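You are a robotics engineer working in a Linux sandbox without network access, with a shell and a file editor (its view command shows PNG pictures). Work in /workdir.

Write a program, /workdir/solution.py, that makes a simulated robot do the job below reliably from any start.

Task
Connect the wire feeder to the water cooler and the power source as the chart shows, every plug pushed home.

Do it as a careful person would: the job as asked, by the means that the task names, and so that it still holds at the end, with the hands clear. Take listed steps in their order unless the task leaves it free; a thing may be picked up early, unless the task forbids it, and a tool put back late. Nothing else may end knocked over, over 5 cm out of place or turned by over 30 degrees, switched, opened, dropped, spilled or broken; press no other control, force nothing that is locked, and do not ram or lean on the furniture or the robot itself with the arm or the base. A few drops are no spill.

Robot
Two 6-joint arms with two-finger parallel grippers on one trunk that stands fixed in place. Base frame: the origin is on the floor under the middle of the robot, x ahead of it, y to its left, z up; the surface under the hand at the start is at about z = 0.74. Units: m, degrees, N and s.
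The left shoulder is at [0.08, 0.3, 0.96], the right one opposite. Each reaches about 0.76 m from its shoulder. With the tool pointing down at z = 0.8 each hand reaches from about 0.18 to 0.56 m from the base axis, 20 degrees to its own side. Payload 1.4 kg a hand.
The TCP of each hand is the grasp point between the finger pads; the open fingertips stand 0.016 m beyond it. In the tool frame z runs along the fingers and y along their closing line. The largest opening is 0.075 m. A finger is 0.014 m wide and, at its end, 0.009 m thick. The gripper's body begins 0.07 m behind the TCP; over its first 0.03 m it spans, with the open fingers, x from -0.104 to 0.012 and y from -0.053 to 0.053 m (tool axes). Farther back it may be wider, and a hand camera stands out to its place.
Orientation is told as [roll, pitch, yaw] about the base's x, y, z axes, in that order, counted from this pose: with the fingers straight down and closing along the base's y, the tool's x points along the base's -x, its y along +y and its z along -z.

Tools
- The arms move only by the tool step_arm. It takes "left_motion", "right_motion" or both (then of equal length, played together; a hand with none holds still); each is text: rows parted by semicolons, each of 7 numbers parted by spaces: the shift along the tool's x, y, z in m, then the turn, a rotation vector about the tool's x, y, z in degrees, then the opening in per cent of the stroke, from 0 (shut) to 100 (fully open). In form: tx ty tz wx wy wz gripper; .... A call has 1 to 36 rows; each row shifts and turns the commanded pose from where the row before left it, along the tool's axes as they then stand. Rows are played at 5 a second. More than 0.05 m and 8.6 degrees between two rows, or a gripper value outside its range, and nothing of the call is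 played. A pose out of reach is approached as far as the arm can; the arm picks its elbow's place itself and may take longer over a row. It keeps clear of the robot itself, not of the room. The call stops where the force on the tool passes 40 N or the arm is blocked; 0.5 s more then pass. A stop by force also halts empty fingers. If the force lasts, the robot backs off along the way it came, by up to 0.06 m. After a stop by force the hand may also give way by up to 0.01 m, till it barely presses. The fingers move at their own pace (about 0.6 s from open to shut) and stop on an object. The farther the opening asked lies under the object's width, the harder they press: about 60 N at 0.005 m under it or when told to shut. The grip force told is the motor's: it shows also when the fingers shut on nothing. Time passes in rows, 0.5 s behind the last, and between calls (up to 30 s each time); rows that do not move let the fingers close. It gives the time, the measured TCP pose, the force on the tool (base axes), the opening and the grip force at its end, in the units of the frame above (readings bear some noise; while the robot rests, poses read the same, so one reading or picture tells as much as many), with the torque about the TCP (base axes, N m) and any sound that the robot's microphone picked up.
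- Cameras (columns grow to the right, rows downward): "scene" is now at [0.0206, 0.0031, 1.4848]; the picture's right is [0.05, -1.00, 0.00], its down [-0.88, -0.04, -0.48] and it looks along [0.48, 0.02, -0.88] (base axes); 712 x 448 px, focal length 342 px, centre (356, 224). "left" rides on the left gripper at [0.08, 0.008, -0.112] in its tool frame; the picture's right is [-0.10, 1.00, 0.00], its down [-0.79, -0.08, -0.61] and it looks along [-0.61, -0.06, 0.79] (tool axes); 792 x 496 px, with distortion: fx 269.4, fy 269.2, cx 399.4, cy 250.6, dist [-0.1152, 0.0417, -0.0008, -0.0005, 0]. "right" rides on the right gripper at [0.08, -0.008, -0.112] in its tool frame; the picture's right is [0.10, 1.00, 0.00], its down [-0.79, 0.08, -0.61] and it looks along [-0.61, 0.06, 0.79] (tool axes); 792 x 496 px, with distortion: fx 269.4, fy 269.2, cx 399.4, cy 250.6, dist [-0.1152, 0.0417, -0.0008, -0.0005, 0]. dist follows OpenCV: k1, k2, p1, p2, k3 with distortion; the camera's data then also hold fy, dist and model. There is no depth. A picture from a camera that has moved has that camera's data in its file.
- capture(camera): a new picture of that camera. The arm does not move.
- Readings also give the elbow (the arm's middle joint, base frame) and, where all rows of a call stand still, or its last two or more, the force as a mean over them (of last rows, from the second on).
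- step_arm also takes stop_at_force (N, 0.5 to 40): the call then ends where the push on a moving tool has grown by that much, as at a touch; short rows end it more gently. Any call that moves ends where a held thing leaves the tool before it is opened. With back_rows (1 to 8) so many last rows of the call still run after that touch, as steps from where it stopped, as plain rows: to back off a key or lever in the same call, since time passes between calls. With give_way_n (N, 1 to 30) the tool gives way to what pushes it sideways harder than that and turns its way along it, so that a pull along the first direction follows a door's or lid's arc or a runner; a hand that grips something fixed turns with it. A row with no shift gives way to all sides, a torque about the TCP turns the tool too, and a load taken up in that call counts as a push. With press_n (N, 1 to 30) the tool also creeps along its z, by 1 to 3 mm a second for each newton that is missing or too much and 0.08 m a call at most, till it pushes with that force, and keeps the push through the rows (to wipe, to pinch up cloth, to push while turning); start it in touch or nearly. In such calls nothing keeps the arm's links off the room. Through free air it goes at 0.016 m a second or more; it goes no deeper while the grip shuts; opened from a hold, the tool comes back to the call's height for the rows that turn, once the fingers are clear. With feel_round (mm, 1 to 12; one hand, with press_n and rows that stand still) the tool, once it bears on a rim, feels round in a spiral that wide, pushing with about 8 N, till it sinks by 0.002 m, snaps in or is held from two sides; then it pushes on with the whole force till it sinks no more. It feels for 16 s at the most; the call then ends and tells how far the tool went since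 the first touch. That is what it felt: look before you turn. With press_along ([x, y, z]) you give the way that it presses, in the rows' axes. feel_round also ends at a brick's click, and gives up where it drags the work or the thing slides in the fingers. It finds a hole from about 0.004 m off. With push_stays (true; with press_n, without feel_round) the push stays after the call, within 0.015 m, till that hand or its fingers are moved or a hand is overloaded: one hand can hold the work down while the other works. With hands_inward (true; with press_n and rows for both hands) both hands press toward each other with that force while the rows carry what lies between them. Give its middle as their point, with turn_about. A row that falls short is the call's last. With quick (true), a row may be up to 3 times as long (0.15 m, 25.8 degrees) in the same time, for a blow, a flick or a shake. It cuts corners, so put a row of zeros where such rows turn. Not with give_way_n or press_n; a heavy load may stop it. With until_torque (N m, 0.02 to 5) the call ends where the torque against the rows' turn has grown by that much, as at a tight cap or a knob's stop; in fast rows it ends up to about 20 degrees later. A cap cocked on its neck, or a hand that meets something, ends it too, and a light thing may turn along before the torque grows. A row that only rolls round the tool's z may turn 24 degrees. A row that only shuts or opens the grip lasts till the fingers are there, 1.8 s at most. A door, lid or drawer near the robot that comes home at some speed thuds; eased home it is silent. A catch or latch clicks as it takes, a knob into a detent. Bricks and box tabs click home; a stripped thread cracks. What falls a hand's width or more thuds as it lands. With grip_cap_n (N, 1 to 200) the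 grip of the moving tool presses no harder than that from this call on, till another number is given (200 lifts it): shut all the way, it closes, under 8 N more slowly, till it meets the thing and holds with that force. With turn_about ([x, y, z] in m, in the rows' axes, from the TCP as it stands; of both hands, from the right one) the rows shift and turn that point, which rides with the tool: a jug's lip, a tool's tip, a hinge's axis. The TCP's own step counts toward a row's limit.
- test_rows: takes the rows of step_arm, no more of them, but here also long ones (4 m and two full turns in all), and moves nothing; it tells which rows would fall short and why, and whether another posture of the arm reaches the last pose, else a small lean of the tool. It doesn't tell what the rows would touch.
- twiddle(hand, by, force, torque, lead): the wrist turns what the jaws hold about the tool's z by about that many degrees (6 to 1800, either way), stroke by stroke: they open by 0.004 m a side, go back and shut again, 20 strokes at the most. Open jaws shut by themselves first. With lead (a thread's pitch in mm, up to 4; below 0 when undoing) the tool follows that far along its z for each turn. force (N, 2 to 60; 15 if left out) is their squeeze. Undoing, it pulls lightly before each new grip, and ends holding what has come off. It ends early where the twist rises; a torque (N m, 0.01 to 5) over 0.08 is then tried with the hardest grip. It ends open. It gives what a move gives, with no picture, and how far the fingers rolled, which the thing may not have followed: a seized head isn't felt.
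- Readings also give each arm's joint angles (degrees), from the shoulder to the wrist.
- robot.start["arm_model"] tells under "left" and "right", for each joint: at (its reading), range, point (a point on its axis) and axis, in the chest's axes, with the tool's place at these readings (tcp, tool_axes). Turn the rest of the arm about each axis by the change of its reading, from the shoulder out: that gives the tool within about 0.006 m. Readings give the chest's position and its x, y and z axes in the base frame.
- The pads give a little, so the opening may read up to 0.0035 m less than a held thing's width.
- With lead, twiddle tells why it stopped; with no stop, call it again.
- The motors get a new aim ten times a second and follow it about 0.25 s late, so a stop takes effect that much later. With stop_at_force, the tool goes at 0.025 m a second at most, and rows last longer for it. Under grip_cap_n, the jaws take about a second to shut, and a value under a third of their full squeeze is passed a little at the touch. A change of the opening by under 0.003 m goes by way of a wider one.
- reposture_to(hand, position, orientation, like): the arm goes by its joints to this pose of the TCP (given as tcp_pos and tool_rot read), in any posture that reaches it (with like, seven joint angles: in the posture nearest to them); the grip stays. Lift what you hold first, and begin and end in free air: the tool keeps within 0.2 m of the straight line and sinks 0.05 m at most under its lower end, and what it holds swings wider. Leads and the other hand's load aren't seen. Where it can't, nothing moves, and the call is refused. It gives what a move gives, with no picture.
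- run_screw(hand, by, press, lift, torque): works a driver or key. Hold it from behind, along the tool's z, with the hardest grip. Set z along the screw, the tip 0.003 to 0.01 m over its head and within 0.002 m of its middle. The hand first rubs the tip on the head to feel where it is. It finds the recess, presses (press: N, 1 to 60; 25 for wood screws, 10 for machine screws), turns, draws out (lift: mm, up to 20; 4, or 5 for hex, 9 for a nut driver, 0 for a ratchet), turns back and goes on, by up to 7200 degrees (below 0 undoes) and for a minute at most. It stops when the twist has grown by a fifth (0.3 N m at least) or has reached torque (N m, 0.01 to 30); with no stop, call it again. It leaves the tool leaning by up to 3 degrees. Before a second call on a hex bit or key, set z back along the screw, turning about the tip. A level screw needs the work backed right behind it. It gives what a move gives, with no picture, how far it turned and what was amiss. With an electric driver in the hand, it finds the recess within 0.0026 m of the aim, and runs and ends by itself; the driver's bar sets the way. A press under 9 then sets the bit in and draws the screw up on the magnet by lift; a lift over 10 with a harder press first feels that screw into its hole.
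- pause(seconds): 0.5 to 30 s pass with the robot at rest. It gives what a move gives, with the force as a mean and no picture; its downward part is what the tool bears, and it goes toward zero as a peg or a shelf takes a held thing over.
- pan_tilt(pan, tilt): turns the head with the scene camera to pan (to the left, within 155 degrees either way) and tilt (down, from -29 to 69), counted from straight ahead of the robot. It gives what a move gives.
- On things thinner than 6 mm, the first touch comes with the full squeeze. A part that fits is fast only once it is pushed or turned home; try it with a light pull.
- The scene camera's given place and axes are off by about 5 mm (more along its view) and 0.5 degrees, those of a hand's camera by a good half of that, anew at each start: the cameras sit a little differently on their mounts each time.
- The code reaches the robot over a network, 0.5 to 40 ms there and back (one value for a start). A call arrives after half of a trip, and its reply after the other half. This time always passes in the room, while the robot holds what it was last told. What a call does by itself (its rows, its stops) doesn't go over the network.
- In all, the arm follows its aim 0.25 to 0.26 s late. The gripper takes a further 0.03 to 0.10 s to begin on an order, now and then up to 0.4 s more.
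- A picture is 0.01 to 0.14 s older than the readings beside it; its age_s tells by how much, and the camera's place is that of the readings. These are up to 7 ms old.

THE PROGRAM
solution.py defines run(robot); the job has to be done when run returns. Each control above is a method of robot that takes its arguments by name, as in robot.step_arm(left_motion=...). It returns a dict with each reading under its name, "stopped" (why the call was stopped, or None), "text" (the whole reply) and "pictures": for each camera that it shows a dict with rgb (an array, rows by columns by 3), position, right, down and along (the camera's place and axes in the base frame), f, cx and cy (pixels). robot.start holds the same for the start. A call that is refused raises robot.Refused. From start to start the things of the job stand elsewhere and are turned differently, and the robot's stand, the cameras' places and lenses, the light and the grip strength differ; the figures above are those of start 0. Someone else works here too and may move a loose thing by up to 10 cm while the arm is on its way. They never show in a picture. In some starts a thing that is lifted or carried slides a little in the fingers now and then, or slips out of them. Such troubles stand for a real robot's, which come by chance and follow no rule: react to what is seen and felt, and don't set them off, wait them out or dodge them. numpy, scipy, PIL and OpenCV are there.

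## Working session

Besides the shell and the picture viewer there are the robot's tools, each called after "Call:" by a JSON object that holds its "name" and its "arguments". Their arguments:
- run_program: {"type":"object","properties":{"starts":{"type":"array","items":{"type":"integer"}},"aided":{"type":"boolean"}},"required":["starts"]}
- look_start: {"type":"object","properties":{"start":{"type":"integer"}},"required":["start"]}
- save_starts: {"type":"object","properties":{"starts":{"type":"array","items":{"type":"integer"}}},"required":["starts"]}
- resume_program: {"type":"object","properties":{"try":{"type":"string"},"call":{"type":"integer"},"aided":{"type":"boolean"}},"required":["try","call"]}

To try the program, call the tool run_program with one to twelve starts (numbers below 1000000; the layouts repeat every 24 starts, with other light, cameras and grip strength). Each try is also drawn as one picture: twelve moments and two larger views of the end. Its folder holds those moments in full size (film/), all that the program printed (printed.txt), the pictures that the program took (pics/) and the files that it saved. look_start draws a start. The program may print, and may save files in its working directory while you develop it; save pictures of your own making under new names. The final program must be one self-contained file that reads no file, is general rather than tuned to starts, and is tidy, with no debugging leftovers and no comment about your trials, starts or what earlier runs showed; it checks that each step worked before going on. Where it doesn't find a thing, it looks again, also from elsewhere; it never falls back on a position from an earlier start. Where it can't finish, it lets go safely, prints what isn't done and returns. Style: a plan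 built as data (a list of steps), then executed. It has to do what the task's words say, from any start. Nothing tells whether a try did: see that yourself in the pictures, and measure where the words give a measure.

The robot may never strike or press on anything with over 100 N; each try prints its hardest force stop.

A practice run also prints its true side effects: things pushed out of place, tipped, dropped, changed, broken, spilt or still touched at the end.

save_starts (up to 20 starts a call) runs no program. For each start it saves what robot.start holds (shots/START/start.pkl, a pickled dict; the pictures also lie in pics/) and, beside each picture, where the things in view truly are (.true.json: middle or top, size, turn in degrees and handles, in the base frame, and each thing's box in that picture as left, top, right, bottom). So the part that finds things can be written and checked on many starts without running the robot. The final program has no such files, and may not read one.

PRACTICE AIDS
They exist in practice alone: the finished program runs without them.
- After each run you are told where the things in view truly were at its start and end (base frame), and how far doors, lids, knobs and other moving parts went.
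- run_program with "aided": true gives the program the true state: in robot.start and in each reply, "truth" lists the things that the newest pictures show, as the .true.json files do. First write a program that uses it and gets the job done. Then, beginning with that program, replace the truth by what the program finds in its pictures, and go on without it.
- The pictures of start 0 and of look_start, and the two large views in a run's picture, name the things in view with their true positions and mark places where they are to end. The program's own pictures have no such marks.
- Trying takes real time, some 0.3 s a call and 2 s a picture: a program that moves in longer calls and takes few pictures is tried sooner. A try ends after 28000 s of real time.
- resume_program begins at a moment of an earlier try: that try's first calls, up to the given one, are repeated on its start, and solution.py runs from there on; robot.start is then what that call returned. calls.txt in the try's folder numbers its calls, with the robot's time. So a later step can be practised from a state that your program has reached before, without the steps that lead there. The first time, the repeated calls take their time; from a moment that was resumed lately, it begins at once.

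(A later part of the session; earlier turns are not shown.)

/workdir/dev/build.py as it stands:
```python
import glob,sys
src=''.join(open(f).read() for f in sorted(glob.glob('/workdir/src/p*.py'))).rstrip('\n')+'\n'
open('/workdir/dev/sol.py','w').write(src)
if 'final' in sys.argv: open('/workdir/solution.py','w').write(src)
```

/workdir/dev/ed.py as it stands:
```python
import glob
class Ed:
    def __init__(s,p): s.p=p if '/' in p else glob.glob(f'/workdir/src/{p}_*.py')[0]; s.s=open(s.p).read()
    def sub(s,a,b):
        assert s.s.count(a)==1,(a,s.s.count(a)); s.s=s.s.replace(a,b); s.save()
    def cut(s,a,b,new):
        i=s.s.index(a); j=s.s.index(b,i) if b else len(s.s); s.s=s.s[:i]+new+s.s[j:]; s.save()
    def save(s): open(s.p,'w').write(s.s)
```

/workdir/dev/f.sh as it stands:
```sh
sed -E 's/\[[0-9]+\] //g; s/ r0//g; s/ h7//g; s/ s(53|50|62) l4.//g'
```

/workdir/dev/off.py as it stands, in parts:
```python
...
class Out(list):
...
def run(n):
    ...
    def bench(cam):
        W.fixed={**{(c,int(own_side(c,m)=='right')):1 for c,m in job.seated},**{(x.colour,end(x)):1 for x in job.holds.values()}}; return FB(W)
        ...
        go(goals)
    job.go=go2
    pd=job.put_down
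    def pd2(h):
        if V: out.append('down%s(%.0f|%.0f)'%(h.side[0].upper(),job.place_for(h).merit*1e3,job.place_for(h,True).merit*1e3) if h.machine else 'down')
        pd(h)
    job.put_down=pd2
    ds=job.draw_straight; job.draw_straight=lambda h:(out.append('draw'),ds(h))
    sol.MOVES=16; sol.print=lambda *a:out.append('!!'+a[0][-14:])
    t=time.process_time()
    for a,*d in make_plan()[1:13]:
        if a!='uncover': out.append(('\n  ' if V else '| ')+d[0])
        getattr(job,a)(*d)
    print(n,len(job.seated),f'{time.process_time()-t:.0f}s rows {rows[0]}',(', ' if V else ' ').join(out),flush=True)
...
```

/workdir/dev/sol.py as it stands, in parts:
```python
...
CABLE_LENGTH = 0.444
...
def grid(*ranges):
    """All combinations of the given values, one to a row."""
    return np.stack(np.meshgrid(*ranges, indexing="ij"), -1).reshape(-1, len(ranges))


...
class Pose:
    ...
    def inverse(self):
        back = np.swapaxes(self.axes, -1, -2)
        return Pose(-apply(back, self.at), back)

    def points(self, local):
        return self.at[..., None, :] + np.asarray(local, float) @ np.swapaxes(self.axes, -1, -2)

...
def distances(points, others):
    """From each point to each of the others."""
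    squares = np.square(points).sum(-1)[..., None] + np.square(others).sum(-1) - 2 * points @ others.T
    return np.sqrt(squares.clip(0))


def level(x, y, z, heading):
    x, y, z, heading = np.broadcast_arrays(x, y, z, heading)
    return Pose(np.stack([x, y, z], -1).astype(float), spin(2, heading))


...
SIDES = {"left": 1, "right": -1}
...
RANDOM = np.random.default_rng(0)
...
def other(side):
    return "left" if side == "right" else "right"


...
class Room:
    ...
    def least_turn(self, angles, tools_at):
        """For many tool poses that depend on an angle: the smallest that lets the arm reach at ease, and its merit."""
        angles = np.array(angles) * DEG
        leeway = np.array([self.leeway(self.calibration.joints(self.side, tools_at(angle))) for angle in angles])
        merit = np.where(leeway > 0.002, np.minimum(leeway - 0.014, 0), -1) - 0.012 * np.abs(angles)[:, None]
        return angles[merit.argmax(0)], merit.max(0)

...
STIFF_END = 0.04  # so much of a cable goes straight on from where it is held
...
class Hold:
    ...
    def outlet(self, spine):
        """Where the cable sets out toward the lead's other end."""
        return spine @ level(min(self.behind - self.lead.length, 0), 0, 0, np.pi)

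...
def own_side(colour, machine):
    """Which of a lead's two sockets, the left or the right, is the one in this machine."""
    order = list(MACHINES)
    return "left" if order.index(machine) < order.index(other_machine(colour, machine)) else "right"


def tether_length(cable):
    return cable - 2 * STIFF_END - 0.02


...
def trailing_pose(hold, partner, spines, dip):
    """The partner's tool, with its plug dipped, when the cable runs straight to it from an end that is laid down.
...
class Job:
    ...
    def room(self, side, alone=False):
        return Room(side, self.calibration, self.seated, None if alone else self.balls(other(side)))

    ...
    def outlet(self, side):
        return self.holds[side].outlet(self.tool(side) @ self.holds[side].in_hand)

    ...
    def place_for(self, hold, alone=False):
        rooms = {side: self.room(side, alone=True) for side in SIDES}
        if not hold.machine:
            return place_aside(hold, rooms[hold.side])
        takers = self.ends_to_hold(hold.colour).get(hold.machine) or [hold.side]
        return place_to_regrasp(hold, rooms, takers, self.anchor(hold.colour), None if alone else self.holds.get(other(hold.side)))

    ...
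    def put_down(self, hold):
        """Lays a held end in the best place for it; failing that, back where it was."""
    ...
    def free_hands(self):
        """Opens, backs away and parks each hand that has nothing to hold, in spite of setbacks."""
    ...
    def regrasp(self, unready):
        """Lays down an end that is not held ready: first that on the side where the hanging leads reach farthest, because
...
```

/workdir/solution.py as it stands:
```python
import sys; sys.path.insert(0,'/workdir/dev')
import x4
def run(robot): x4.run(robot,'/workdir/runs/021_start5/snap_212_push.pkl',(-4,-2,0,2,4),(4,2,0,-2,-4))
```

```bash
cd /workdir; python3 - <<'E'
import sys; sys.path.insert(0,'dev')
from ed import Ed
e=Ed('p7')
e.cut('''    def regrasp(self, unready):''','''    def next_move''','''    def regrasp(self, unready):
        """Lays down an end that is not held ready: first that on the side where the hanging leads reach farthest, because
        a hand that holds its plug ready cannot follow so far. If the other hand hinders, it lets go too."""
        loops = self.room("left").loops[:, 1]
        first = max(SIDES, key=lambda side: (SIDES[side] * loops).max() - 0.01 * SIDES[side])
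        hold = min(unready, key=lambda hold: hold.side != first)
        partner, allowance = self.holds.get(other(hold.side)), 0.025 if hold.side == first else 0.5
        if partner and self.place_for(hold).merit < self.place_for(hold, alone=True).merit - allowance:
            self.put_down(partner)
            self.free_hands()
        if hold.side in self.holds:
            self.put_down(hold)

''')
e=Ed('p6')
e.sub('''             + 0.3 * (distances(grips.points(grid(np.arange(-0.14, 0.061, 0.04), [0], [0.01])), room.loops).min((1, 2)) - 0.04).clip(max=0))
''','''             - 0.3 * (0.04 - room.across_to_loops(grips, np.arange(-0.14, 0, 0.04))).clip(0)
             - 0.6 * (0.035 - room.across_to_loops(grips, np.arange(-0.02, 0.061, 0.02))).clip(0))
''')
e=Ed('p5')
e.sub('''    def gap_to_loops(self''','''    def across_to_loops(self, spines, alongs):
        """The least distance, seen from above, between the hanging leads and some points along each spine."""
        return distances(spines.points(grid(alongs, [0], [0]))[..., :2], self.loops[:, :2]).min((-2, -1))

    def gap_to_loops(self''')
E
python3 dev/build.py; 
(OMP_NUM_THREADS=1 timeout 560 python3 dev/off.py -v 5 12 0 | sh dev/f.sh > /tmp/o5.txt &  OMP_NUM_THREADS=1 timeout 560 python3 dev/off.py -v 7 19 20 | sh dev/f.sh > /tmp/o7.txt; wait); cat /tmp/o5.txt /tmp/o7.txt
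```

```text
  black, L~f 24/+20@90 s34 flip l0 m2, draw, >L 22/+52@90, R~p 24/-2@-90 s34 flip l0 m2, downR(18|13), >R 21/-36@-90 h8 L 21/+17@90 h8, R!p 21/-32@-90 m14, downL(-31|19), >L 24/+26@90 h8 R 24/-23@-90 dip15, L~f 24/+25@90 s34 flip l0 m2, downL(-32|19), >L 22/+22@90 h8 R 22/-27@-90 h8, L~f 22/+14@90 s106 flip l0 m-4, downL(-31|21), >L 24/+19@90 R 24/-23@-90 h6 dip15, L~f 24/+17@90 s118 flip l0 m-2, downL(-33|21), >L 24/+14@90 R 24/-27@-90, L~f 24/+12@90 s130 flip l40 m-4, downL(-26|16), >L 22/+17@90 R 22/-23@-90 h6 dip15, L~f 22/+24@90 s50 flip l0 m1, downL(-32|19), >L 24/+23@90 h8 R 24/-25@-90 dip15, downR(20|20), >R 21/-43@-90 h8, L~*blue 6/-4@-86 s140 l20 r15 m-7, down, >L 11/-3@-96, 
  green, L~f 4/+13@81 s92 flip l0 r30 m-8, draw, >L 22/+46@90, R~p 6/+5@-85 s28 flip l-20 r-15 m-2, downR(9|13), >R 11/-32@-85 L 15/+10@95, R!p 11/-29@-85 m9, downL(-35|21), >L 12/+17@90 R 12/-22@-90 dip15, L~f 12/+22@90 s28 flip l-20 m2, downL(-37|21), >L 24/+33@100 R 16/-11@-80 dip30, L~f 24/+32@100 s28 l0 m3, downL(-37|16), >L 22/+25@90 R 22/-18@-90 dip30, L~f 22/+26@90 s28 flip l0 m3, downL(-37|17), >L 12/+23@90 R 12/-22@-90 dip15, L~f 12/+17@90 s80 flip l0 m0, downL(-37|21), >L 22/+30@100 R 15/-9@-80 dip30, L~f 22/+29@100 s80 flip l0 m0, downL(-37|21), >L 22/+26@95 R 19/-13@-85 dip30, downR(15|15), >R 11/-48@-90, 
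  grey, L~f 19/+4@95 s86 flip l0 m-13, draw, >L 22/+48@90, R~p 20/+12@-86 s122 flip l0 m-2, downR(16|16), >R 17/-39@-90 L 17/-4@90, R!p 17/-45@-90 r7 m12, downL(-31|19), >L 22/+19@100 R 15/-22@-80, L~f 23/+24@100 s28 flip l0 m3, downL(-34|15), >L 22/+29@95 h8 R 18/-17@-85 dip30, L~f 22/+28@95 s28 flip l0 m3, downL(-34|15), >L 22/+25@95 h8 R 18/-22@-85 dip15, L~f 21/+18@95 s86 flip l0 m-0, downL(-32|19), >L 22/+23@100 R 15/-17@-80 dip15, L~f 22/+21@100 s98 flip l0 m-1, downL(-30|19), >L 22/+18@100 R 15/-22@-80, L~f 22/+14@100 s122 flip l0 m-2, downL(-32|19), >L 22/+20@100 R 16/-17@-80 dip15, downR(15|15), >R 17/-48@-90 h8, 
  red, L~c 18/+33@91 s28 flip l-20 m2, downL(21|21), >L 22/+53@90, 
  blue, L~c 9/+31@94 s28 flip l0 r15 m-1, draw, >L 22/+52@90, R~f 8/+5@-101 s28 flip l0 r-15 m-1, downR(12|0), >R 11/-26@-80 L 19/+21@100, R!f 11/-23@-80 m14, downL(-32|14), >L 22/+25@95 R 18/-20@-85 dip15, L~c 22/+24@95 s28 flip l0 m3, downL(-35|14), >L 24/+29@100 R 16/-16@-80 dip15, L~c 24/+28@100 s28 flip l0 m3, downL(-32|14), >L 22/+25@95 R 18/-20@-85 dip15, L~c 22/+19@95 s80 flip l0 m0, downL(-33|19), >L 22/+24@100 R 15/-16@-80 dip15, L~c 21/+15@100 s152 flip l0 m-5, downL(-35|19), >L 22/+13@95 R 19/-20@-85 dip15, L~c 22/+13@95 s140 flip l0 m-3, downL(-35|19), >L 22/+18@100 R 16/-16@-80 dip15, downR(13|13), >R 7/-50@-90, 
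  red, L~c 22/+51@90 s36 flip l-20 m2, draw, >L 22/+52@90, R~f 17/+4@-89 s44 flip l-20 m0, downR(6|-6), >R 11/-19@-80 L 19/+27@100, R~f 12/-13@-80 s92 flip l0 m-1, downR(6|-5), >R 11/-20@-70 L 25/+19@110, R!f 10/-23@-70 m14, downL(-30|19), >L 22/+22@100 R 14/-22@-80, L~c 22/+22@100 s28 flip l0 m3, downL(-30|17), >L 20/+25@100 R 12/-20@-80, L~c 20/+24@100 s28 flip l0 m3, downL(-30|17), >L 22/+23@100 R 14/-22@-80, L~c 21/+17@100 s80 flip l0 m0, downL(-30|21), >L 22/+22@105 R 12/-18@-75, L~c 23/+26@105 s28 flip l0 m3, downL(-30|17), >L 22/+23@100 R 14/-22@-80, downR(10|11), >R 25/-44@-80, 5 0 204s rows 1730 

  black, L~f 18/+17@90 s142 flip l-20 r-15 m-12, downL(7|7), >L 17/+43@120, L!f 20/+49@120 m12, >L 9/-11@-0 h6, IN, L~p 10/+31@-90 s58 flip l0 m1, downL(-9|-9), >L 16/-27@-140 h8, L!p 14/-26@-140 m9, >L 7/-33@-7 h6, IN, L~*blue 12/+42@102 s28 l40 m1, down, >L 15/+51@104, 
  green, L~f 3/-17@85 s260 flip l20 r30 m-29, downL(4|4), >L 6/+35@100, L!f 10/+54@100 r-15 m10, >L 8/+0@-0, IN, !!w and in reach, !!w and in reach, !!w and in reach, !!w and in reach, !!w and in reach, !!w and in reach, !!w and in reach, !!w and in reach, !!w and in reach, !!w and in reach, !!w and in reach, !!w and in reach, 
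  grey, L~f 20/+13@87 s28 flip l-20 m0, downL(9|9), >L 10/+50@110 h8, L!f 9/+47@110 r-7 m12, >L 8/-6@0 h12, IN, L~p 17/+9@-123 s28 l40 m1, downL(12|12), >L 24/-40@-80 h8, L!p 24/-39@-80 r7 m12, >L 5/-27@-7 h12, IN, 
  red, L~c 12/+20@100 s104 flip l-20 r15 m-6, downL(10|10), >L 19/+44@120, 
  blue, L!f 4/+5@-78 r22 m-1, >L 8/+11@0, IN, L~c 13/+44@109 s28 l20 m2, downL(15|15), >L 6/+47@100, L~c 7/+49@100 s28 l20 m2, downL(14|14), >L 11/+47@90, L~c 11/+49@90 s28 l20 m2, downL(15|15), >L 6/+47@100, L~c 6/+43@99 s80 l20 m-1, downL(17|17), >L 13/+45@90, L~c 13/+51@90 s28 l40 m1, downL(15|15), >L 6/+47@100, L~c 6/+41@91 s104 l20 m-2, downL(17|17), >L 13/+43@90, L~c 13/+46@90 s80 l20 m-1, downL(15|15), >L 6/+45@100, 
  red, L~f 10/+7@-81 s36 l20 r15 m-2, downL(7|7), >L 23/-31@-80, L!f 23/-31@-80 m14, >L 8/+5@-0 h12, IN, !!w and in reach, !!w and in reach, !!w and in reach, !!w and in reach, !!w and in reach, !!w and in reach, !!w and in reach, !!w and in reach, !!w and in reach, !!w and in reach, !!w and in reach, !!w and in reach, 12 7 138s rows 2255 

  black, L~f 32/+24@88 s34 flip l0 r-30 m-15, draw, >L 22/+52@110, R~p 32/+7@-95 s106 flip l0 r30 m-17, downR(18|15), >R 15/-49@-95 L 11/-3@85, R!p 15/-52@-95 m14, downL(-19|14), >L 24/+38@105 h8 R 12/-9@-75 dip30, !!s no clear way, downL(-27|14), >L 24/+38@105 h8 R 12/-9@-75 dip30, L!f 23/+34@105 r7 m10, >L 9/-11@-0 h6 R 24/-46@-90, IN, >R 16/-31@-17 h6, IN, 
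  green, L~f 16/+3@86 s80 flip l0 m0, draw, >L 22/+48@100, R~p 18/+13@-84 s128 flip l20 m-3, downR(20|19), >R 21/-40@-90 L 21/-7@90, R!p 21/-47@-90 m14, downL(-30|17), >L 27/+37@115 R 10/+1@-65 dip30, L!f 27/+38@115 r7 m12, >L 8/+0@0 h6 R 20/-32@-70, IN, >R 11/-19@-17 h6, IN, 
  grey, L~f 26/+8@90 s28 flip l0 m3, draw, >L 22/+52@110, R~p 26/+1@-93 s28 flip l0 m3, downR(15|14), >R 23/-50@-95 h8 L 19/-1@85 h8, R!p 23/-47@-95 r7 m12, downL(-38|12), >L 24/+24@100 h8 R 16/-21@-80 dip30, L~f 24/+23@100 s28 l0 m3, downL(-45|14), >L 24/+24@100 h8 R 16/-19@-80 dip30, L~f 23/+19@100 s86 flip l0 m-0, downL(-28|15), >L 24/+34@110 R 11/-3@-70 h6 dip30, L!f 25/+37@110 r7 m12, >L 8/-5@0 h12 R 24/-38@-80, IN, >R 13/-25@-17 h12, IN, 
  red, L!c 15/+37@83 r-15 m11, downL(21|21), >L 22/+47@90, 
  blue, L~c 12/+35@89 s28 l0 r-15 m-1, draw, >L 22/+48@90, R~f 12/+2@-91 s44 flip l0 r-15 m-2, downR(-3|18), >R 23/-49@-105 L 11/-3@75, R!f 23/-47@-105 r7 m12, downL(-47|12), >L 24/+24@100 R 16/-18@-80 dip30, L~c 24/+25@100 s28 flip l-20 m2, downL(-44|17), >L 29/+42@115 R 10/+2@-65 dip30, L!c 27/+39@115 m13, >R 8/+11@-0 h6 L 24/+44@100, IN, >L 14/+29@-2 h6, IN, 
  red, R~f 19/+2@-97 s28 flip l0 m3, draw, >R 18/-48@-90, L~c 18/+2@88 s28 flip l-20 m-9, downL(16|17), >L 20/+50@100 R 12/+2@-80, L!c 20/+47@100 m14, downR(-59|16), >R 23/-40@-105 L 12/+3@75 dip30, R~f 23/-39@-105 s28 l0 m3, downR(-63|19), >R 21/-40@-105 L 10/+1@75 dip30, R~f 21/-41@-105 s28 l0 m3, downR(-60|19), >R 23/-38@-105 L 12/+3@75 dip30, R~f 22/-34@-105 s80 l0 m0, downR(-64|19), >R 21/-33@-105 L 11/+3@75 dip30, R~f 20/-32@-105 s104 l-20 m-2, downR(-66|19), >R 21/-30@-105 L 12/+3@75 dip30, R~f 23/-39@-105 s28 l0 m3, downR(-62|19), >R 21/-40@-105 L 10/+1@75 dip30, downL(21|21), >L 22/+47@90, 0 8 175s rows 1421 

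  black, L~f 26/+20@93 s34 flip l0 m2, draw, >L 22/+52@110, R~p 25/-2@-87 s34 flip l0 m2, downR(19|19), >R 23/-48@-90 h8 L 23/+5@90 h8, R!p 23/-44@-90 m14, downL(-11|14), >L 24/+37@105 h8 R 12/-9@-75 dip30, L!f 23/+33@105 m14, >L 9/-11@0 h6 R 24/-46@-90, IN, >R 8/-35@5 h6, IN, 
  green, L~f 12/+9@100 s28 flip l0 r15 m-1, draw, >L 22/+52@110, R~p 12/+3@-76 s28 flip l20 m2, downR(14|14), >R 21/-48@-90 L 23/+0@90, R!p 23/-45@-90 m14, downL(-17|13), >L 24/+39@110 R 9/-2@-70 dip30, L!f 23/+36@110 m10, >L 8/+0@0 h6 R 20/-32@-70, IN, >R 9/-23@5 h6, IN, 
  grey, L~f 20/+10@93 s28 flip l0 m3, draw, >L 22/+52@110, R~p 20/+1@-88 s28 flip l0 m3, downR(17|16), >R 19/-54@-95 h8 L 15/-5@85 h8, R!p 19/-51@-95 r-7 m12, downL(-33|11), >L 26/+39@110 h8 R 11/-4@-70 dip30, L!f 25/+36@110 r7 m12, >L 8/-6@0 h12 R 24/-38@-80, IN, >R 8/-29@5 h12, IN, 
  red, L!c 17/+27@95 r7 m12, downL(21|21), >L 22/+49@90, 
  blue, L!c 13/+43@99 r-7 m12, draw, >L 22/+52@90, R~f 7/+8@-81 s28 flip l40 r-15 m-2, downL(18|19), >L 24/+33@90 R 24/-11@-90, downR(6|6), >R 9/-56@-110, R!f 8/-53@-110 m14, L~c 10/-15@122 s128 flip l20 r15 m-7, downL(-39|15), >L 25/+31@115 R 10/+0@-65 dip30, !!s no clear way, downL(-39|15), >L 25/+31@115 R 10/+0@-65 dip30, !!s no clear way, downL(-39|15), >L 25/+31@115 R 10/+0@-65 dip30, L!c 27/+37@115 r7 m12, >R 8/+11@0 h6 L 24/+44@100, IN, >L 7/+30@-0 h6, IN, 
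  red, R~f 15/+3@-85 s28 flip l0 m3, draw, >R 18/-50@-90, L~c 6/-15@93 s128 flip l0 r30 m-16, downL(20|18), >L 22/+40@90 R 22/+1@-90, L!c 22/+46@90 m14, downR(-40|18), >R 19/-42@-100 L 11/+1@80 dip30, R~f 19/-41@-100 s28 l0 m3, downR(-40|18), >R 25/-48@-110 L 10/-9@70 dip30, R!f 24/-47@-110 r-7 m8, >R 8/+6@0 h12 L 24/+38@100, IN, >L 7/+22@-0 h6, IN, 7 10 135s rows 1186 

  black, L!f 25/+26@86 m14, draw, >L 22/+50@90, R~p 27/-1@-94 s34 flip l20 m2, downL(21|21), >L 22/+47@90 h8 R 22/-1@-90 h8, downR(17|17), >R 23/-46@-90 h8, R!p 23/-42@-90 m14, L~f 22/+11@90 s34 l0 m2, downL(-17|16), >L 24/+32@105 h8 R 12/-12@-75 dip30, L!f 23/+30@105 r7 m11, >L 9/-11@-0 h6 R 24/-46@-90, IN, >R 10/-34@-2 h6, IN, 
  green, L~f 15/+5@93 s92 flip l0 m-14, draw, >L 22/+46@110, R~p 17/+16@-81 s164 flip l40 m-13, downR(19|18), >R 23/-37@-90 L 23/-8@90, R!p 23/-47@-90 m14, downL(-32|16), >L 27/+32@115 R 10/-2@-65 dip30, L!f 28/+35@115 r7 m11, >L 8/+0@0 h6 R 20/-32@-70, IN, >R 8/-22@-2 h6, IN, 
  grey, L~f 23/+18@95 s28 flip l0 m3, draw, >L 22/+52@110, R~p 22/+1@-86 s28 flip l0 m3, downR(18|17), >R 19/-52@-90 h8 L 19/-3@90 h8, R!p 19/-49@-90 r-7 m12, downL(-38|11), >L 22/+23@100 h8 R 14/-23@-80 dip30, L~f 22/+21@100 s28 l0 m3, downL(-42|14), >L 24/+20@100 h8 R 16/-23@-80 dip30, L~f 23/+16@100 s86 flip l0 m-0, downL(-38|13), >L 27/+33@115 R 10/-4@-65 h6 dip30, L!f 28/+35@115 r7 m12, >L 8/-6@0 h12 R 24/-36@-70, IN, >R 8/-28@-2 h12, IN, 
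  red, L!c 18/+31@92 m14, downL(21|21), >L 22/+48@90, 
  blue, L~c -4/+49@77 s28 l20 r-15 m-3, draw, >L 22/+52@90, draw, >L 16/+52@90, draw, >L 10/+52@90, downL(17|17), >L 16/+48@90, L~*blue 1/+41@-44 s212 flip l-20 m-14, draw, >L 22/+36@90, draw, >L 16/+36@90, draw, >L 22/+30@90, down, >L 7/+32@-56, L~*blue 14/+36@-5 s28 l20 m2, draw, >L 22/+52@90, draw, >L 16/+52@90, draw, >L 10/+52@90, down, >L 16/+40@138, L~*blue 17/+41@138 s28 l0 m3, draw, >L 22/+48@90, draw, >L 12/+50@90, draw, !!to draw it out, down, >L 13/+41@-1, 
  red, L!c 22/+49@90 m14, draw, >L 22/+50@90, R~f 17/+8@-88 s80 flip l20 m-1, downL(18|17), >L 24/+34@90 R 24/-5@-90, downR(18|18), >R 23/-45@-90, R!f 23/-47@-90 m14, L~c 22/-3@108 s28 flip l40 m1, downL(-38|-3), >L 20/+25@100 R 12/-19@-80 dip30, L~c 20/+23@100 s28 l0 m3, downL(-39|12), >L 22/+28@105 R 11/-12@-75 dip30, L~c 22/+29@105 s28 l0 m3, downL(-38|12), >L 20/+22@100 R 12/-19@-80 dip30, L~c 19/+18@100 s80 l0 m0, downL(-44|14), >L 20/+25@105 R 10/-11@-75 dip30, L!c 21/+29@105 r7 m3, >R 8/+6@0 h12 L 24/+38@100, IN, >L 11/+21@-1 h6, IN, 19 8 135s rows 1609 

  black, L~f 25/+27@91 s34 flip l0 m2, draw, >L 22/+50@90, R~p 25/-4@-89 s34 flip l0 m2, downR(18|17), >R 21/-34@-90 h8 L 21/+19@90 h8, R!p 21/-30@-90 m14, downL(-29|17), >L 24/+22@90 h8 R 24/-28@-90 h8, L~f 24/+21@90 s34 flip l0 m2, downL(-31|17), >L 24/+26@90 h8 R 24/-23@-90 dip15, L~f 24/+25@90 s34 flip l0 m2, downL(-29|17), >L 24/+22@90 h8 R 24/-28@-90 h8, L~f 24/+13@90 s106 flip l0 m-1, downL(-31|21), >L 24/+19@90 R 24/-23@-90 h6 dip15, L~f 24/+18@90 s106 flip l0 m-1, downL(-29|21), >L 24/+15@90 R 24/-28@-90, L~f 24/+10@90 s142 flip l40 m-5, downL(-31|17), >L 24/+15@90 R 24/-23@-90 h6 dip15, downR(21|21), >R 19/-43@-90 h8, 
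  green, L~f 10/+16@93 s28 flip l0 r15 m-1, draw, >L 22/+50@90, R~p 10/+1@-83 s28 l-20 r15 m-2, downR(18|17), >R 23/-52@-90 L 23/-6@90, R!p 23/-51@-90 m14, downL(-37|17), >L 22/+34@105 R 11/-9@-75 dip15, L~f 22/+33@105 s28 flip l0 m3, downL(-37|17), >L 24/+26@90 R 24/-18@-90 dip30, L~f 24/+25@90 s28 flip l0 m3, downL(-37|17), >L 22/+34@105 R 11/-9@-75 dip15, L~f 21/+28@105 s80 flip l0 m0, downL(-37|20), >L 24/+21@90 R 24/-18@-90 dip30, L~f 24/+20@90 s80 flip l0 m0, downL(-38|20), >L 24/+17@90 R 24/-23@-90 dip15, L~f 24/+16@90 s80 flip l0 m0, downL(-37|20), >L 24/+25@95 R 21/-14@-85 dip30, downR(17|17), >R 13/-46@-90, 
  grey, L~f 20/+23@94 s28 flip l0 m3, draw, >L 22/+50@90, R~p 19/-0@-86 s36 l-20 r-15 m-2, downR(16|15), >R 23/-51@-90 h8 L 23/-5@90 h8, R!p 23/-51@-90 r7 m12, downL(-30|15), >L 22/+26@100 h8 R 14/-20@-80 h8, L~f 22/+25@100 s28 flip l0 m3, downL(-29|15), >L 20/+22@95 h8 R 16/-25@-85 h8, L~f 19/+15@95 s86 flip l0 m-0, downL(-30|19), >L 20/+21@100 R 13/-21@-80, L~f 20/+20@100 s86 flip l0 m-0, downL(-29|19), >L 20/+17@95 R 16/-25@-85, L~f 20/+12@95 s122 flip l0 m-2, downL(-30|19), >L 20/+17@100 R 14/-21@-80, L~f 22/+25@100 s28 flip l0 m3, downL(-29|15), >L 20/+22@95 h8 R 16/-25@-85 h8, downR(13|13), >R 23/-44@-80 h8, 
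  red, L~c 13/+33@90 s28 l20 m2, downL(20|20), >L 22/+48@90, 
  blue, L~c -2/+46@85 s36 flip l0 m2, draw, >L 22/+50@90, draw, >L 16/+50@90, draw, >L 10/+50@90, downL(11|11), >L 12/+48@90, L~*blue -0/+37@-73 s152 flip l-20 r-15 m-12, draw, >L 22/+40@90, draw, >L 16/+40@90, draw, >L 10/+40@70, down, >L 7/+30@-72, L~*blue 18/+39@-156 s104 flip l0 m-1, draw, >L 22/+44@90, draw, >L 16/+44@90, draw, >L 10/+44@90, down, >L 14/+44@123, L~*blue 18/+49@123 s28 flip l-20 m2, draw, >L 22/+52@90, draw, >L 16/+52@90, draw, >L 10/+52@80, down, >L 14/+51@95, 
  red, L~c 22/+49@90 s28 flip l-20 m2, draw, >L 22/+52@90, R~f 13/+3@-90 s28 flip l-20 m2, downR(14|6), >R 11/-34@-80 L 19/+13@100, R!f 11/-31@-80 m14, downL(-30|17), >L 22/+28@105 R 10/-16@-75, L~c 22/+27@105 s28 flip l0 m3, downL(-31|16), >L 22/+24@100 R 14/-21@-80, L~c 22/+23@100 s28 flip l0 m3, downL(-30|16), >L 22/+28@105 R 10/-16@-75, L~c 20/+21@105 s92 flip l0 m-1, downL(-31|20), >L 18/+20@100 R 11/-19@-80, L~c 19/+25@100 s28 flip l0 m3, downL(-30|16), >L 22/+28@105 R 10/-16@-75, L~c 20/+19@105 s116 flip l0 m-2, downL(-31|20), >L 16/+14@95 R 13/-23@-85, downR(15|15), >R 9/-50@-90, 20 0 177s rows 1827 
```

```bash
cd /workdir; ls runs | tail -30; python3 dev/sm.py '021*' -c | cut -c1-1500 | head -60
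```

```text
015_start3
015_start4
015_start5
015_start7
016_start7
017_start1
017_start4
017_start5
017_start7
018_start1
018_start13
018_start2
018_start5
018_start7
018_start9
019_start1
019_start10
019_start2
019_start22
019_start3
019_start5
019_start7
019_start9
020_start12
021_start1
021_start2
021_start5
021_start7
022_start7
023_start5
##### 021_start1
black 24s: [10] L~f 26/+29@87 s34 l20 m2 0.82 down >L 22/+49@90 h8 [23] L!f 22/+47@88 m14 0.73 draw >L 22/+52@110 h7 [31] R~p 24/+2@-101 s34 flip m2 0.68 down >R 15/-55@-100 h8 L 10/-10@20 h7 [44] R!p 16/-51@-70 m14 0.76 >L 9/-11@0 h6 R 24/-46@-90 h7 pushLf52 !! the plug did not click home; x0 down >L 20/+48@90 h8 R 14/+6@-40 h7 [122] L!f 20/+49@74 m14 0.77 >L 9/-11@-0 h6 R 24/-46@-90 h7 pushLf130 ok x0 >R 11/-34@-1 h6 pushRp149 roll50 !!  row 2 (right hand):  40 N ; x0 down >R 13/-49@-90 h8 [187] R!p 14/-49@-70 m9 0.68 >R 11/-34@-0 h6 pushRp195 roll45 ok x0
green 325s: [213] L~f 14/+8@91 s80 flip m0 0.78 down >L 22/+47@90 h7 [226] L!f 23/+48@100 m14 0.81 draw >L 22/+52@90 h7 [234] R~p 13/+7@-77 s28 flip m3 0.53 down >R 15/-55@-100 h7 L 10/-16@-0 h10 [247] R!p 29/-49@-89 r-7 m12 0.76 >L 8/-0@0 h6 R 24/-32@-90 h7 pushLf255 ok x0 >R 10/-21@0 h7 pushRp289 roll-45 ok x0
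grey 505s:
##### 021_start2
black 24s: [10] L~f 21/+26@86 s34 flip l-20 m2 0.90 down >L 22/+49@90 h8 [23] L!f 22/+46@89 m14 0.91 draw >L 22/+48@90 h7 [31] R~p 23/-2@-92 s34 flip m2 0.74 down >R 15/-56@-110 h8 L 14/-16@-20 h7 THUD [44] NOHOLD draw >L 16/+48@90 h7 [46] R~p 25/+28@-129 s154 flip l40 r30 m-26 0.00 !! it is not where it was seen; [50] R~p 25/+28@-129 s154 flip l40 r30 m-25 0.00 SHORT !! it is not where it was seen; [54] R~p 25/+28@-129 s154 flip l40 r30 m-25 0.00 !! it is not where it was seen; [58] R~p 25/+28@-129 s154 flip l40 r30 m-26 0.00 SHORT !! it is not where it was seen; [62] R~p 25/+28@-124 s154 flip l40 r30 m-22 0.00 !! it is not where it was seen; [66] R~p 25/+28@-129 s154 flip l40 r30 m-26 0.00 !! it is not where it was seen; [70] R~p 25/+28@-124 s154 flip l40 r30 m-20 0.00 !! it is not where it was seen; [74] R~p 25/+28@-129 s154 flip l40 r30 m-25 0.00 !! it is not where it was seen; [78] R~p 24/+29@-129 s166 flip l40 r30 m-28 0.00 !! it is not where it was seen; [82] R~p 25/+28@-129 s154 flip l40 r30 m-26 0.00 !! it is not where it was seen; [86] R~p 25/+28@-124 s154 flip l40 r30 m-20 0.00 !! it is not where it was seen; [90] R~p 25/+28@-129 s154 flip l40 r30 m-25 0.00 SHORT !! it is not where it was seen; [97] NOHOLD draw >L 10/+50@90 h7 [99] R~p 21/+33@-139 s190 flip l40 r30 m-20 0.00 SHORT high5 down >R 17/-22@-90 h7 L 10/-10@-10 h7 !! there is no clear way; down >L 18/+46@90 h8 R 26/+30@-90 h7 down >R 17/-34@-110 h7
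green 344s: [118] L~f 12/+1@91 s92 flip m-1 0.82 blind down >L 22/+46@90 h7 [131] L!f 23/+49@99 m13 0.87 draw >L 22/+48@90 h7 [139] R~p 16/+17@-62 s176 l-20 m-9 0.66 high4
##### 021_start5
black 23s: [10] L~f 24/+20@89 s34 flip l-20 m2 0.84 down >L 22/+52@90 h8 [23] L!f 22/+49@89 m14 0.74 draw >L 22/+50@90 h7 [31] R~p 24/-0@-93 s34 flip l-20 m2 0.74 down >R 13/-53@-100 h8 L 10/-10@10 h7 [44] R!p 16/-48@-64 m12 0.69 high4 >L 9/-11@0 h7 R 24/-46@-90 h7 pushLf52 roll-5 ok x0 >R 10/-30@-16 h7 pushRp79 roll45 !! the plug did not click home; x0 down >R 13/-47@-90 h8 [126] R!p 14/-48@-66 m12 0.68 >R 10/-30@-16 h6 pushRp134 roll45 ok x0
green 251s: [151] L~f 4/+13@86 s80 flip r30 m-7 0.78 high7 down >L 22/+48@90 h7 [164] L!f 21/+50@103 m13 0.79 draw >L 22/+50@90 h7 [172] R~p 16/+4@-85 s28 flip m-10 0.66 down >R 17/-54@-110 h7 L 12/-14@-0 h10 [185] R!p 18/-49@-74 m13 0.71 THUD >L 8/+0@-0 h7 R 24/-32@-90 h7 THUD pushLf193 ok x0 >R 5/-18@-16 h6 pushRp212 roll10 !! the plug did not find the socket; x0 down >R 17/-34@-70 h7 [266] R!p 19/-35@-86 m-6 0.78 high11
##### 021_start7
black 24s: [10] L~f 26/+19@92 s34 l20 m2 0.83 down >L 22/+48@90 h8 [23] L!f 22/+47@89 m14 0.72 draw >L 22/+50@90 h7 [31] R~p 24/-0@-93 s34 flip m2 0.73 down >R 15/-55@-100 h8 L 14/-8@50 h7 [44] R!p 16/-52@-72 m12 0.76 >L 9/-11@0 h7 R 24/-46@-90 h7 pushLf52 !! the plug did not find the socket; x0 down >L 20/+48@90 h8 R 12/+8@-20 h7 [106] L!f 21/+48@74 m14 0.75 >L 9/-11@-0 h7 R 24/-46@-90 h7 pushLf114 ok x0 >R 8/-35@4 h6 pushRp134 roll50 ok x0
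green 249s: [151] L~f 12/+8@100 s28 l-20 m2 0.71 down >L 22/+37@90 h7 [164] L!f 22/+36@97 m14 0.75 draw >L 22/+52@90 h7 [172] R~p 13/+7@-77 s28 flip l20 m2 0.73 down >R 17/-58@-110 h7 L 14/-16@30 h10 [185] NOHOLD draw >L 16/+52@90 h7
   File "/workdir/dev/sol.py", line 1952, in run
   File "/workdir/dev/sol.py", line 1931, in connect
   File "/workdir/dev/sol.py", line 1864, in attempt
   File "/workdir/dev/sol.py", line 1890, in next_move
   File "/workdir/dev/sol.py", line 1874, in take_end
   File "/workdir/dev/sol.py", line 1750, in draw_straight
   File "/workdir/dev/sol.py", line 1587, in go
   File "/workdir/dev/sol.py", line 1142, in route
   File "/workdir/dev/sol.py", line 1177, in detour
   File "/workdir/dev/sol.py", line 1151, in vias
   File "/workdir/dev/sol.py", line 1132, in straight
   File "/workdir/dev/sol.py", line 174, in toward
   File "/workdir/dev/sol.py", line 128, in turn_vector
     raise LinAlgError("SVD did not converge")
 numpy.linalg.LinAlgError: SVD did not converge
```

```bash
cd /workdir; python3 - <<'E'
import sys; sys.path.insert(0,'dev')
from ed import Ed
e=Ed('p6')
e.cut('def trailing_pose(','def place_to_regrasp','''def trailing_pose(hold, partner, spines, height, bend):
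    """The partner's tool when the cable runs to it from an end that is laid down, with a gentle bend toward the machines.

    A sharply bent cable would spring straight when that end is let go, and might throw it off the bench.
    """
    bend = bend * SIDES[own_side(hold.colour, hold.machine)]
    span = tether_length(hold.cable + partner.cable - CABLE_LENGTH) * (1 - bend ** 2 / 20) - 0.008
    run = level(STIFF_END, 0, height, bend / 3) @ level(np.sqrt((span ** 2 - height ** 2).clip(0)), 0, 0, bend * 2 / 3)
    return hold.outlet(spines) @ run @ level(STIFF_END, 0, 0, np.pi) @ partner.outlet(partner.in_hand).inverse()


''')
e.sub('''        dip, ease = rooms[partner.side].least_turn((0, 15, 30), lambda dip: trailing_pose(hold, partner, spines, dip))
        merit += ease
''','''        height = RANDOM.choice([0.065, 0.065, 0.1, 0.14], len(merit))
        bend, ease = rooms[partner.side].least_turn((0, 20, 35, 50), lambda bend: trailing_pose(hold, partner, spines, height, bend))
        merit += ease - 0.05 * (height - 0.065)
''')
e.sub("trailing_pose(hold, partner, spines, dip[keep])","trailing_pose(hold, partner, spines, height[keep], bend[keep])")
e.sub("- merit)[:400]","- merit)[:600]")
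E
python3 dev/build.py; sed -i 's/sol.MOVES=16/sol.MOVES=12/' dev/off.py
(OMP_NUM_THREADS=1 timeout 560 python3 dev/off.py -v 5 0 | sh dev/f.sh > /tmp/o5.txt &  OMP_NUM_THREADS=1 timeout 560 python3 dev/off.py -v 7 20 | sh dev/f.sh > /tmp/o7.txt; wait); cat /tmp/o5.txt /tmp/o7.txt
```

```text
  black, L~f 24/+20@90 s34 flip l0 m2, draw, >L 22/+52@90, R~p 24/-2@-90 s34 flip l0 m2, downR(18|13), >R 23/-34@-90 h8 L 23/+18@90 h8, R!p 23/-30@-90 m14, downL(9|19), >L 22/+48@95 h8 R 8/+3@-50 h8, L!f 22/+44@95 m14, >L 9/-11@0 h6 R 24/-46@-90, IN, >R 10/-30@-16 h6, IN, L~*blue 6/-4@-86 s140 l40 r15 m-8, down, >L 11/-5@-96, 
  green, L~f 4/+13@81 s92 flip l0 r30 m-8, draw, >L 22/+46@90, R~p 6/+5@-85 s28 flip l-20 r-15 m-2, downR(14|14), >R 21/-47@-95 L 20/-5@85, R!p 23/-43@-95 m14, downL(12|21), >L 22/+41@95 R 11/+5@-50, L!f 22/+43@95 m14, >L 8/+0@-0 h6 R 24/-32@-90, IN, >R 5/-18@-16 h6, IN, 
  grey, L~f 19/+4@95 s86 flip l0 m-13, draw, >L 22/+48@90, R~p 20/+12@-86 s122 flip l0 m-2, downR(17|17), >R 21/-39@-95 L 18/-6@85, R!p 22/-45@-95 r7 m12, downL(9|19), >L 24/+47@90 R 12/+11@-40, L!f 24/+50@90 r-7 m12, >L 8/-6@0 h12 R 24/-38@-80, IN, >R 7/-24@-16 h12, IN, 
  red, L~c 18/+33@91 s28 flip l-20 m2, downL(21|21), >L 22/+53@90, 
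  blue, L~c 8/+31@94 s28 flip l0 r15 m-1, draw, >L 22/+52@90, R~f 8/+5@-99 s28 flip l0 r-15 m-1, downR(7|16), >R 21/-36@-90 L 21/+11@90, R!f 21/-33@-90 m14, downL(2|14), >L 24/+45@85 R 15/+3@-45, L!c 24/+41@85 m13, >R 8/+11@-0 h6 L 24/+44@100, IN, >L 8/+30@-1 h6, IN, 
  red, R~f 17/+2@-89 s28 flip l0 m3, draw, >R 18/-48@-110, L~c 17/+2@91 s28 flip l20 m-2, downR(9|16), >R 21/-49@-105 L 12/-5@75 h15, R!f 22/-45@-105 m14, downL(2|9), >L 20/+43@85 R 13/+1@-45, L!c 22/+39@85 m14, >R 8/+6@-0 h12 L 22/+38@80, IN, >L 8/+22@-1 h6, IN, 5 10 104s rows 1070 

  black, L~f 32/+24@88 s34 flip l0 r-30 m-15, draw, >L 22/+52@110, R~p 32/+7@-95 s106 flip l0 r30 m-17, downR(17|15), >R 15/-49@-90 L 15/-4@90, R!p 15/-52@-90 m14, downL(11|14), >L 22/+40@95 h8 R 8/-6@-50 h8, !!s no clear way, downL(11|14), >L 20/+40@90 h8 R 10/-7@-55 h8, !!s no clear way, downL(11|14), >L 22/+34@90 h8 R 12/-13@-55 h8, L!f 22/+30@90 m14, >L 9/-11@0 h6 R 24/-46@-90, IN, >R 16/-31@-17 h6, IN, 
  green, L~f 16/+3@86 s80 flip l0 m0, draw, >L 22/+48@110, R~p 18/+13@-85 s128 flip l20 m-3, downR(20|19), >R 21/-42@-90 L 21/-10@90, R!p 21/-49@-90 m14, downL(11|17), >L 22/+35@100 R 7/-1@-45, L!f 22/+37@100 m14, >L 8/+0@0 h6 R 20/-32@-70, IN, >R 11/-19@-17 h6, IN, 
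  grey, L~f 26/+8@90 s28 flip l0 m3, draw, >L 22/+52@110, R~p 26/+1@-93 s28 flip l0 m3, downR(15|14), >R 23/-50@-95 h8 L 19/-2@85 h8, R!p 23/-47@-95 r7 m12, downL(7|12), >L 22/+40@95 h8 R 9/-3@-50 h8, L!f 22/+37@95 r7 m12, >L 8/-6@0 h12 R 24/-38@-80, IN, >R 13/-25@-17 h12, IN, 
  red, L!c 15/+37@83 r-15 m11, downL(21|21), >L 22/+47@90, 
  blue, L~c 12/+35@89 s28 l0 r-15 m-1, draw, >L 22/+48@90, R~f 12/+2@-91 s44 flip l0 r-15 m-2, downR(9|18), >R 21/-49@-90 L 15/-3@70, R!f 21/-47@-90 m14, downL(5|12), >L 24/+40@90 R 12/+1@-40, L!c 24/+39@90 m14, >R 8/+11@0 h6 L 24/+44@100, IN, >L 14/+29@-2 h6, IN, 
  red, R~f 19/+2@-97 s28 flip l0 m3, draw, >R 18/-48@-90, L~c 18/+2@88 s28 flip l-20 m-8, downL(16|17), >L 22/+50@100 R 14/+3@-80, L!c 22/+47@100 m14, downR(-12|16), >R 23/-40@-85 L 14/+2@45, R!f 23/-37@-85 m9, >R 8/+6@0 h12 L 24/+38@100, IN, >L 14/+21@-2 h6, IN, 0 10 172s rows 1078 

  black, L~f 26/+20@93 s34 flip l0 m2, draw, >L 22/+52@110, R~p 25/-2@-87 s34 flip l0 m2, downR(19|19), >R 23/-46@-90 h8 L 23/+6@90 h8, R!p 23/-42@-90 m14, downL(11|14), >L 22/+39@95 h8 R 8/-7@-50 h8, L!f 22/+35@95 m14, >L 9/-11@0 h6 R 24/-46@-90, IN, >R 8/-35@5 h6, IN, 
  green, L~f 12/+9@100 s28 flip l0 r15 m-1, draw, >L 22/+52@110, R~p 12/+3@-76 s28 flip l20 m2, downR(14|14), >R 21/-51@-95 L 19/-3@85, R!p 23/-47@-95 m14, downL(8|13), >L 24/+38@90 R 12/-4@-40, L!f 24/+34@90 m14, >L 8/+0@0 h6 R 20/-32@-70, IN, >R 9/-23@5 h6, IN, 
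  grey, L~f 20/+10@93 s28 flip l0 m3, draw, >L 22/+52@110, R~p 20/+1@-88 s28 flip l0 m3, downR(17|16), >R 19/-54@-95 h8 L 15/-6@85 h8, R!p 19/-51@-95 r-7 m12, downL(8|11), >L 22/+32@90 h8 R 13/-12@-55 h11, L!f 22/+28@90 r7 m12, >L 8/-6@0 h12 R 24/-38@-80, IN, >R 8/-29@5 h12, IN, 
  red, L!c 17/+27@95 r7 m12, downL(21|21), >L 22/+49@90, 
  blue, L!c 13/+43@99 r-7 m12, draw, >L 22/+52@90, R~f 8/+9@-81 s44 flip l20 r-15 m-3, downR(5|14), >R 23/-39@-80 L 18/-0@50 h15, R!f 23/-37@-80 m14, >R 8/+11@0 h6 L 24/+44@100, IN, >L 7/+30@-0 h6, IN, 
  red, R~f 15/+3@-85 s28 flip l0 m3, draw, >R 18/-50@-90, L~c 9/-16@99 s140 flip l20 r15 m-12, downL(18|16), >L 22/+34@95 R 19/-2@-85, L!c 23/+42@95 m14, downR(6|18), >R 23/-44@-80 L 18/-2@50, R!f 23/-41@-80 m14, >R 8/+6@0 h12 L 24/+38@100, IN, >L 7/+22@-0 h6, IN, 7 10 93s rows 1000 

  black, L~f 25/+27@91 s34 flip l0 m2, draw, >L 22/+50@90, R~p 25/-4@-89 s34 flip l0 m2, downR(18|17), >R 21/-36@-90 h8 L 21/+16@90 h8, R!p 21/-32@-90 m14, downL(10|17), >L 20/+46@90 h8 R 10/+0@-55 h11, L!f 20/+42@90 m14, >L 9/-11@-0 h6 R 24/-46@-90, IN, >R 10/-31@-13 h6, IN, 
  green, L~f 10/+16@93 s28 flip l0 r15 m-1, draw, >L 22/+50@90, R~p 10/+2@-83 s36 flip l-20 m2, downR(12|15), >R 21/-48@-100 L 15/-1@80, R!p 22/-45@-100 m14, downL(10|17), >L 18/+45@90 R 9/+1@-55, L!f 18/+41@90 m14, >L 8/-0@0 h6 R 24/-32@-90, IN, >R 6/-19@-13 h6, IN, 
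  grey, L~f 20/+23@94 s28 flip l0 m3, draw, >L 22/+50@90, R~p 19/+5@-86 s86 flip l0 m-0, downR(13|14), >R 17/-45@-95 L 15/-2@85, R!p 19/-47@-95 r-7 m12, downL(6|15), >L 18/+45@90 h8 R 9/+1@-55 h11, L!f 18/+41@90 r7 m12, >L 8/-5@0 h12 R 24/-38@-80, IN, >R 7/-25@-13 h12, IN, 
  red, L~c 13/+33@90 s28 l20 m2, downL(20|20), >L 22/+48@90, 
  blue, L~c -2/+46@85 s36 flip l0 m2, draw, >L 22/+50@90, draw, >L 16/+50@90, draw, >L 10/+50@90, downL(12|12), >L 12/+48@90, L~*blue 2/+40@-33 s212 l40 m-15, draw, >L 22/+36@80, draw, >L 16/+34@80, draw, >L 10/+34@70, down, >L 7/+36@-54, L~*blue 15/+38@29 s28 l0 m3, draw, >L 22/+48@90, draw, >L 16/+48@90, draw, >L 10/+50@90, down, >L 14/+43@133, 
  red, L~c 22/+49@90 s28 flip l-20 m2, draw, >L 22/+52@90, R~f 13/+3@-90 s28 flip l-20 m2, downR(3|15), >R 23/-34@-75 L 34/+9@105 h15, R!f 24/-31@-75 m14, downL(4|13), >L 24/+46@85 R 15/+5@-45, L!c 24/+43@85 m14, >R 8/+5@0 h12 L 22/+36@70, IN, >L 7/+21@2 h6, IN, 20 8 121s rows 1165 
```

```bash
cd /workdir; cat > dev/stub.py <<'E'
import sys; sys.path.insert(0,'/workdir/dev')
import harness
def run(robot): harness.run(robot,1,3000)
E
cp dev/stub.py solution.py; python3 dev/build.py; cp -r src old/src10
```

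```text
(no output)
```

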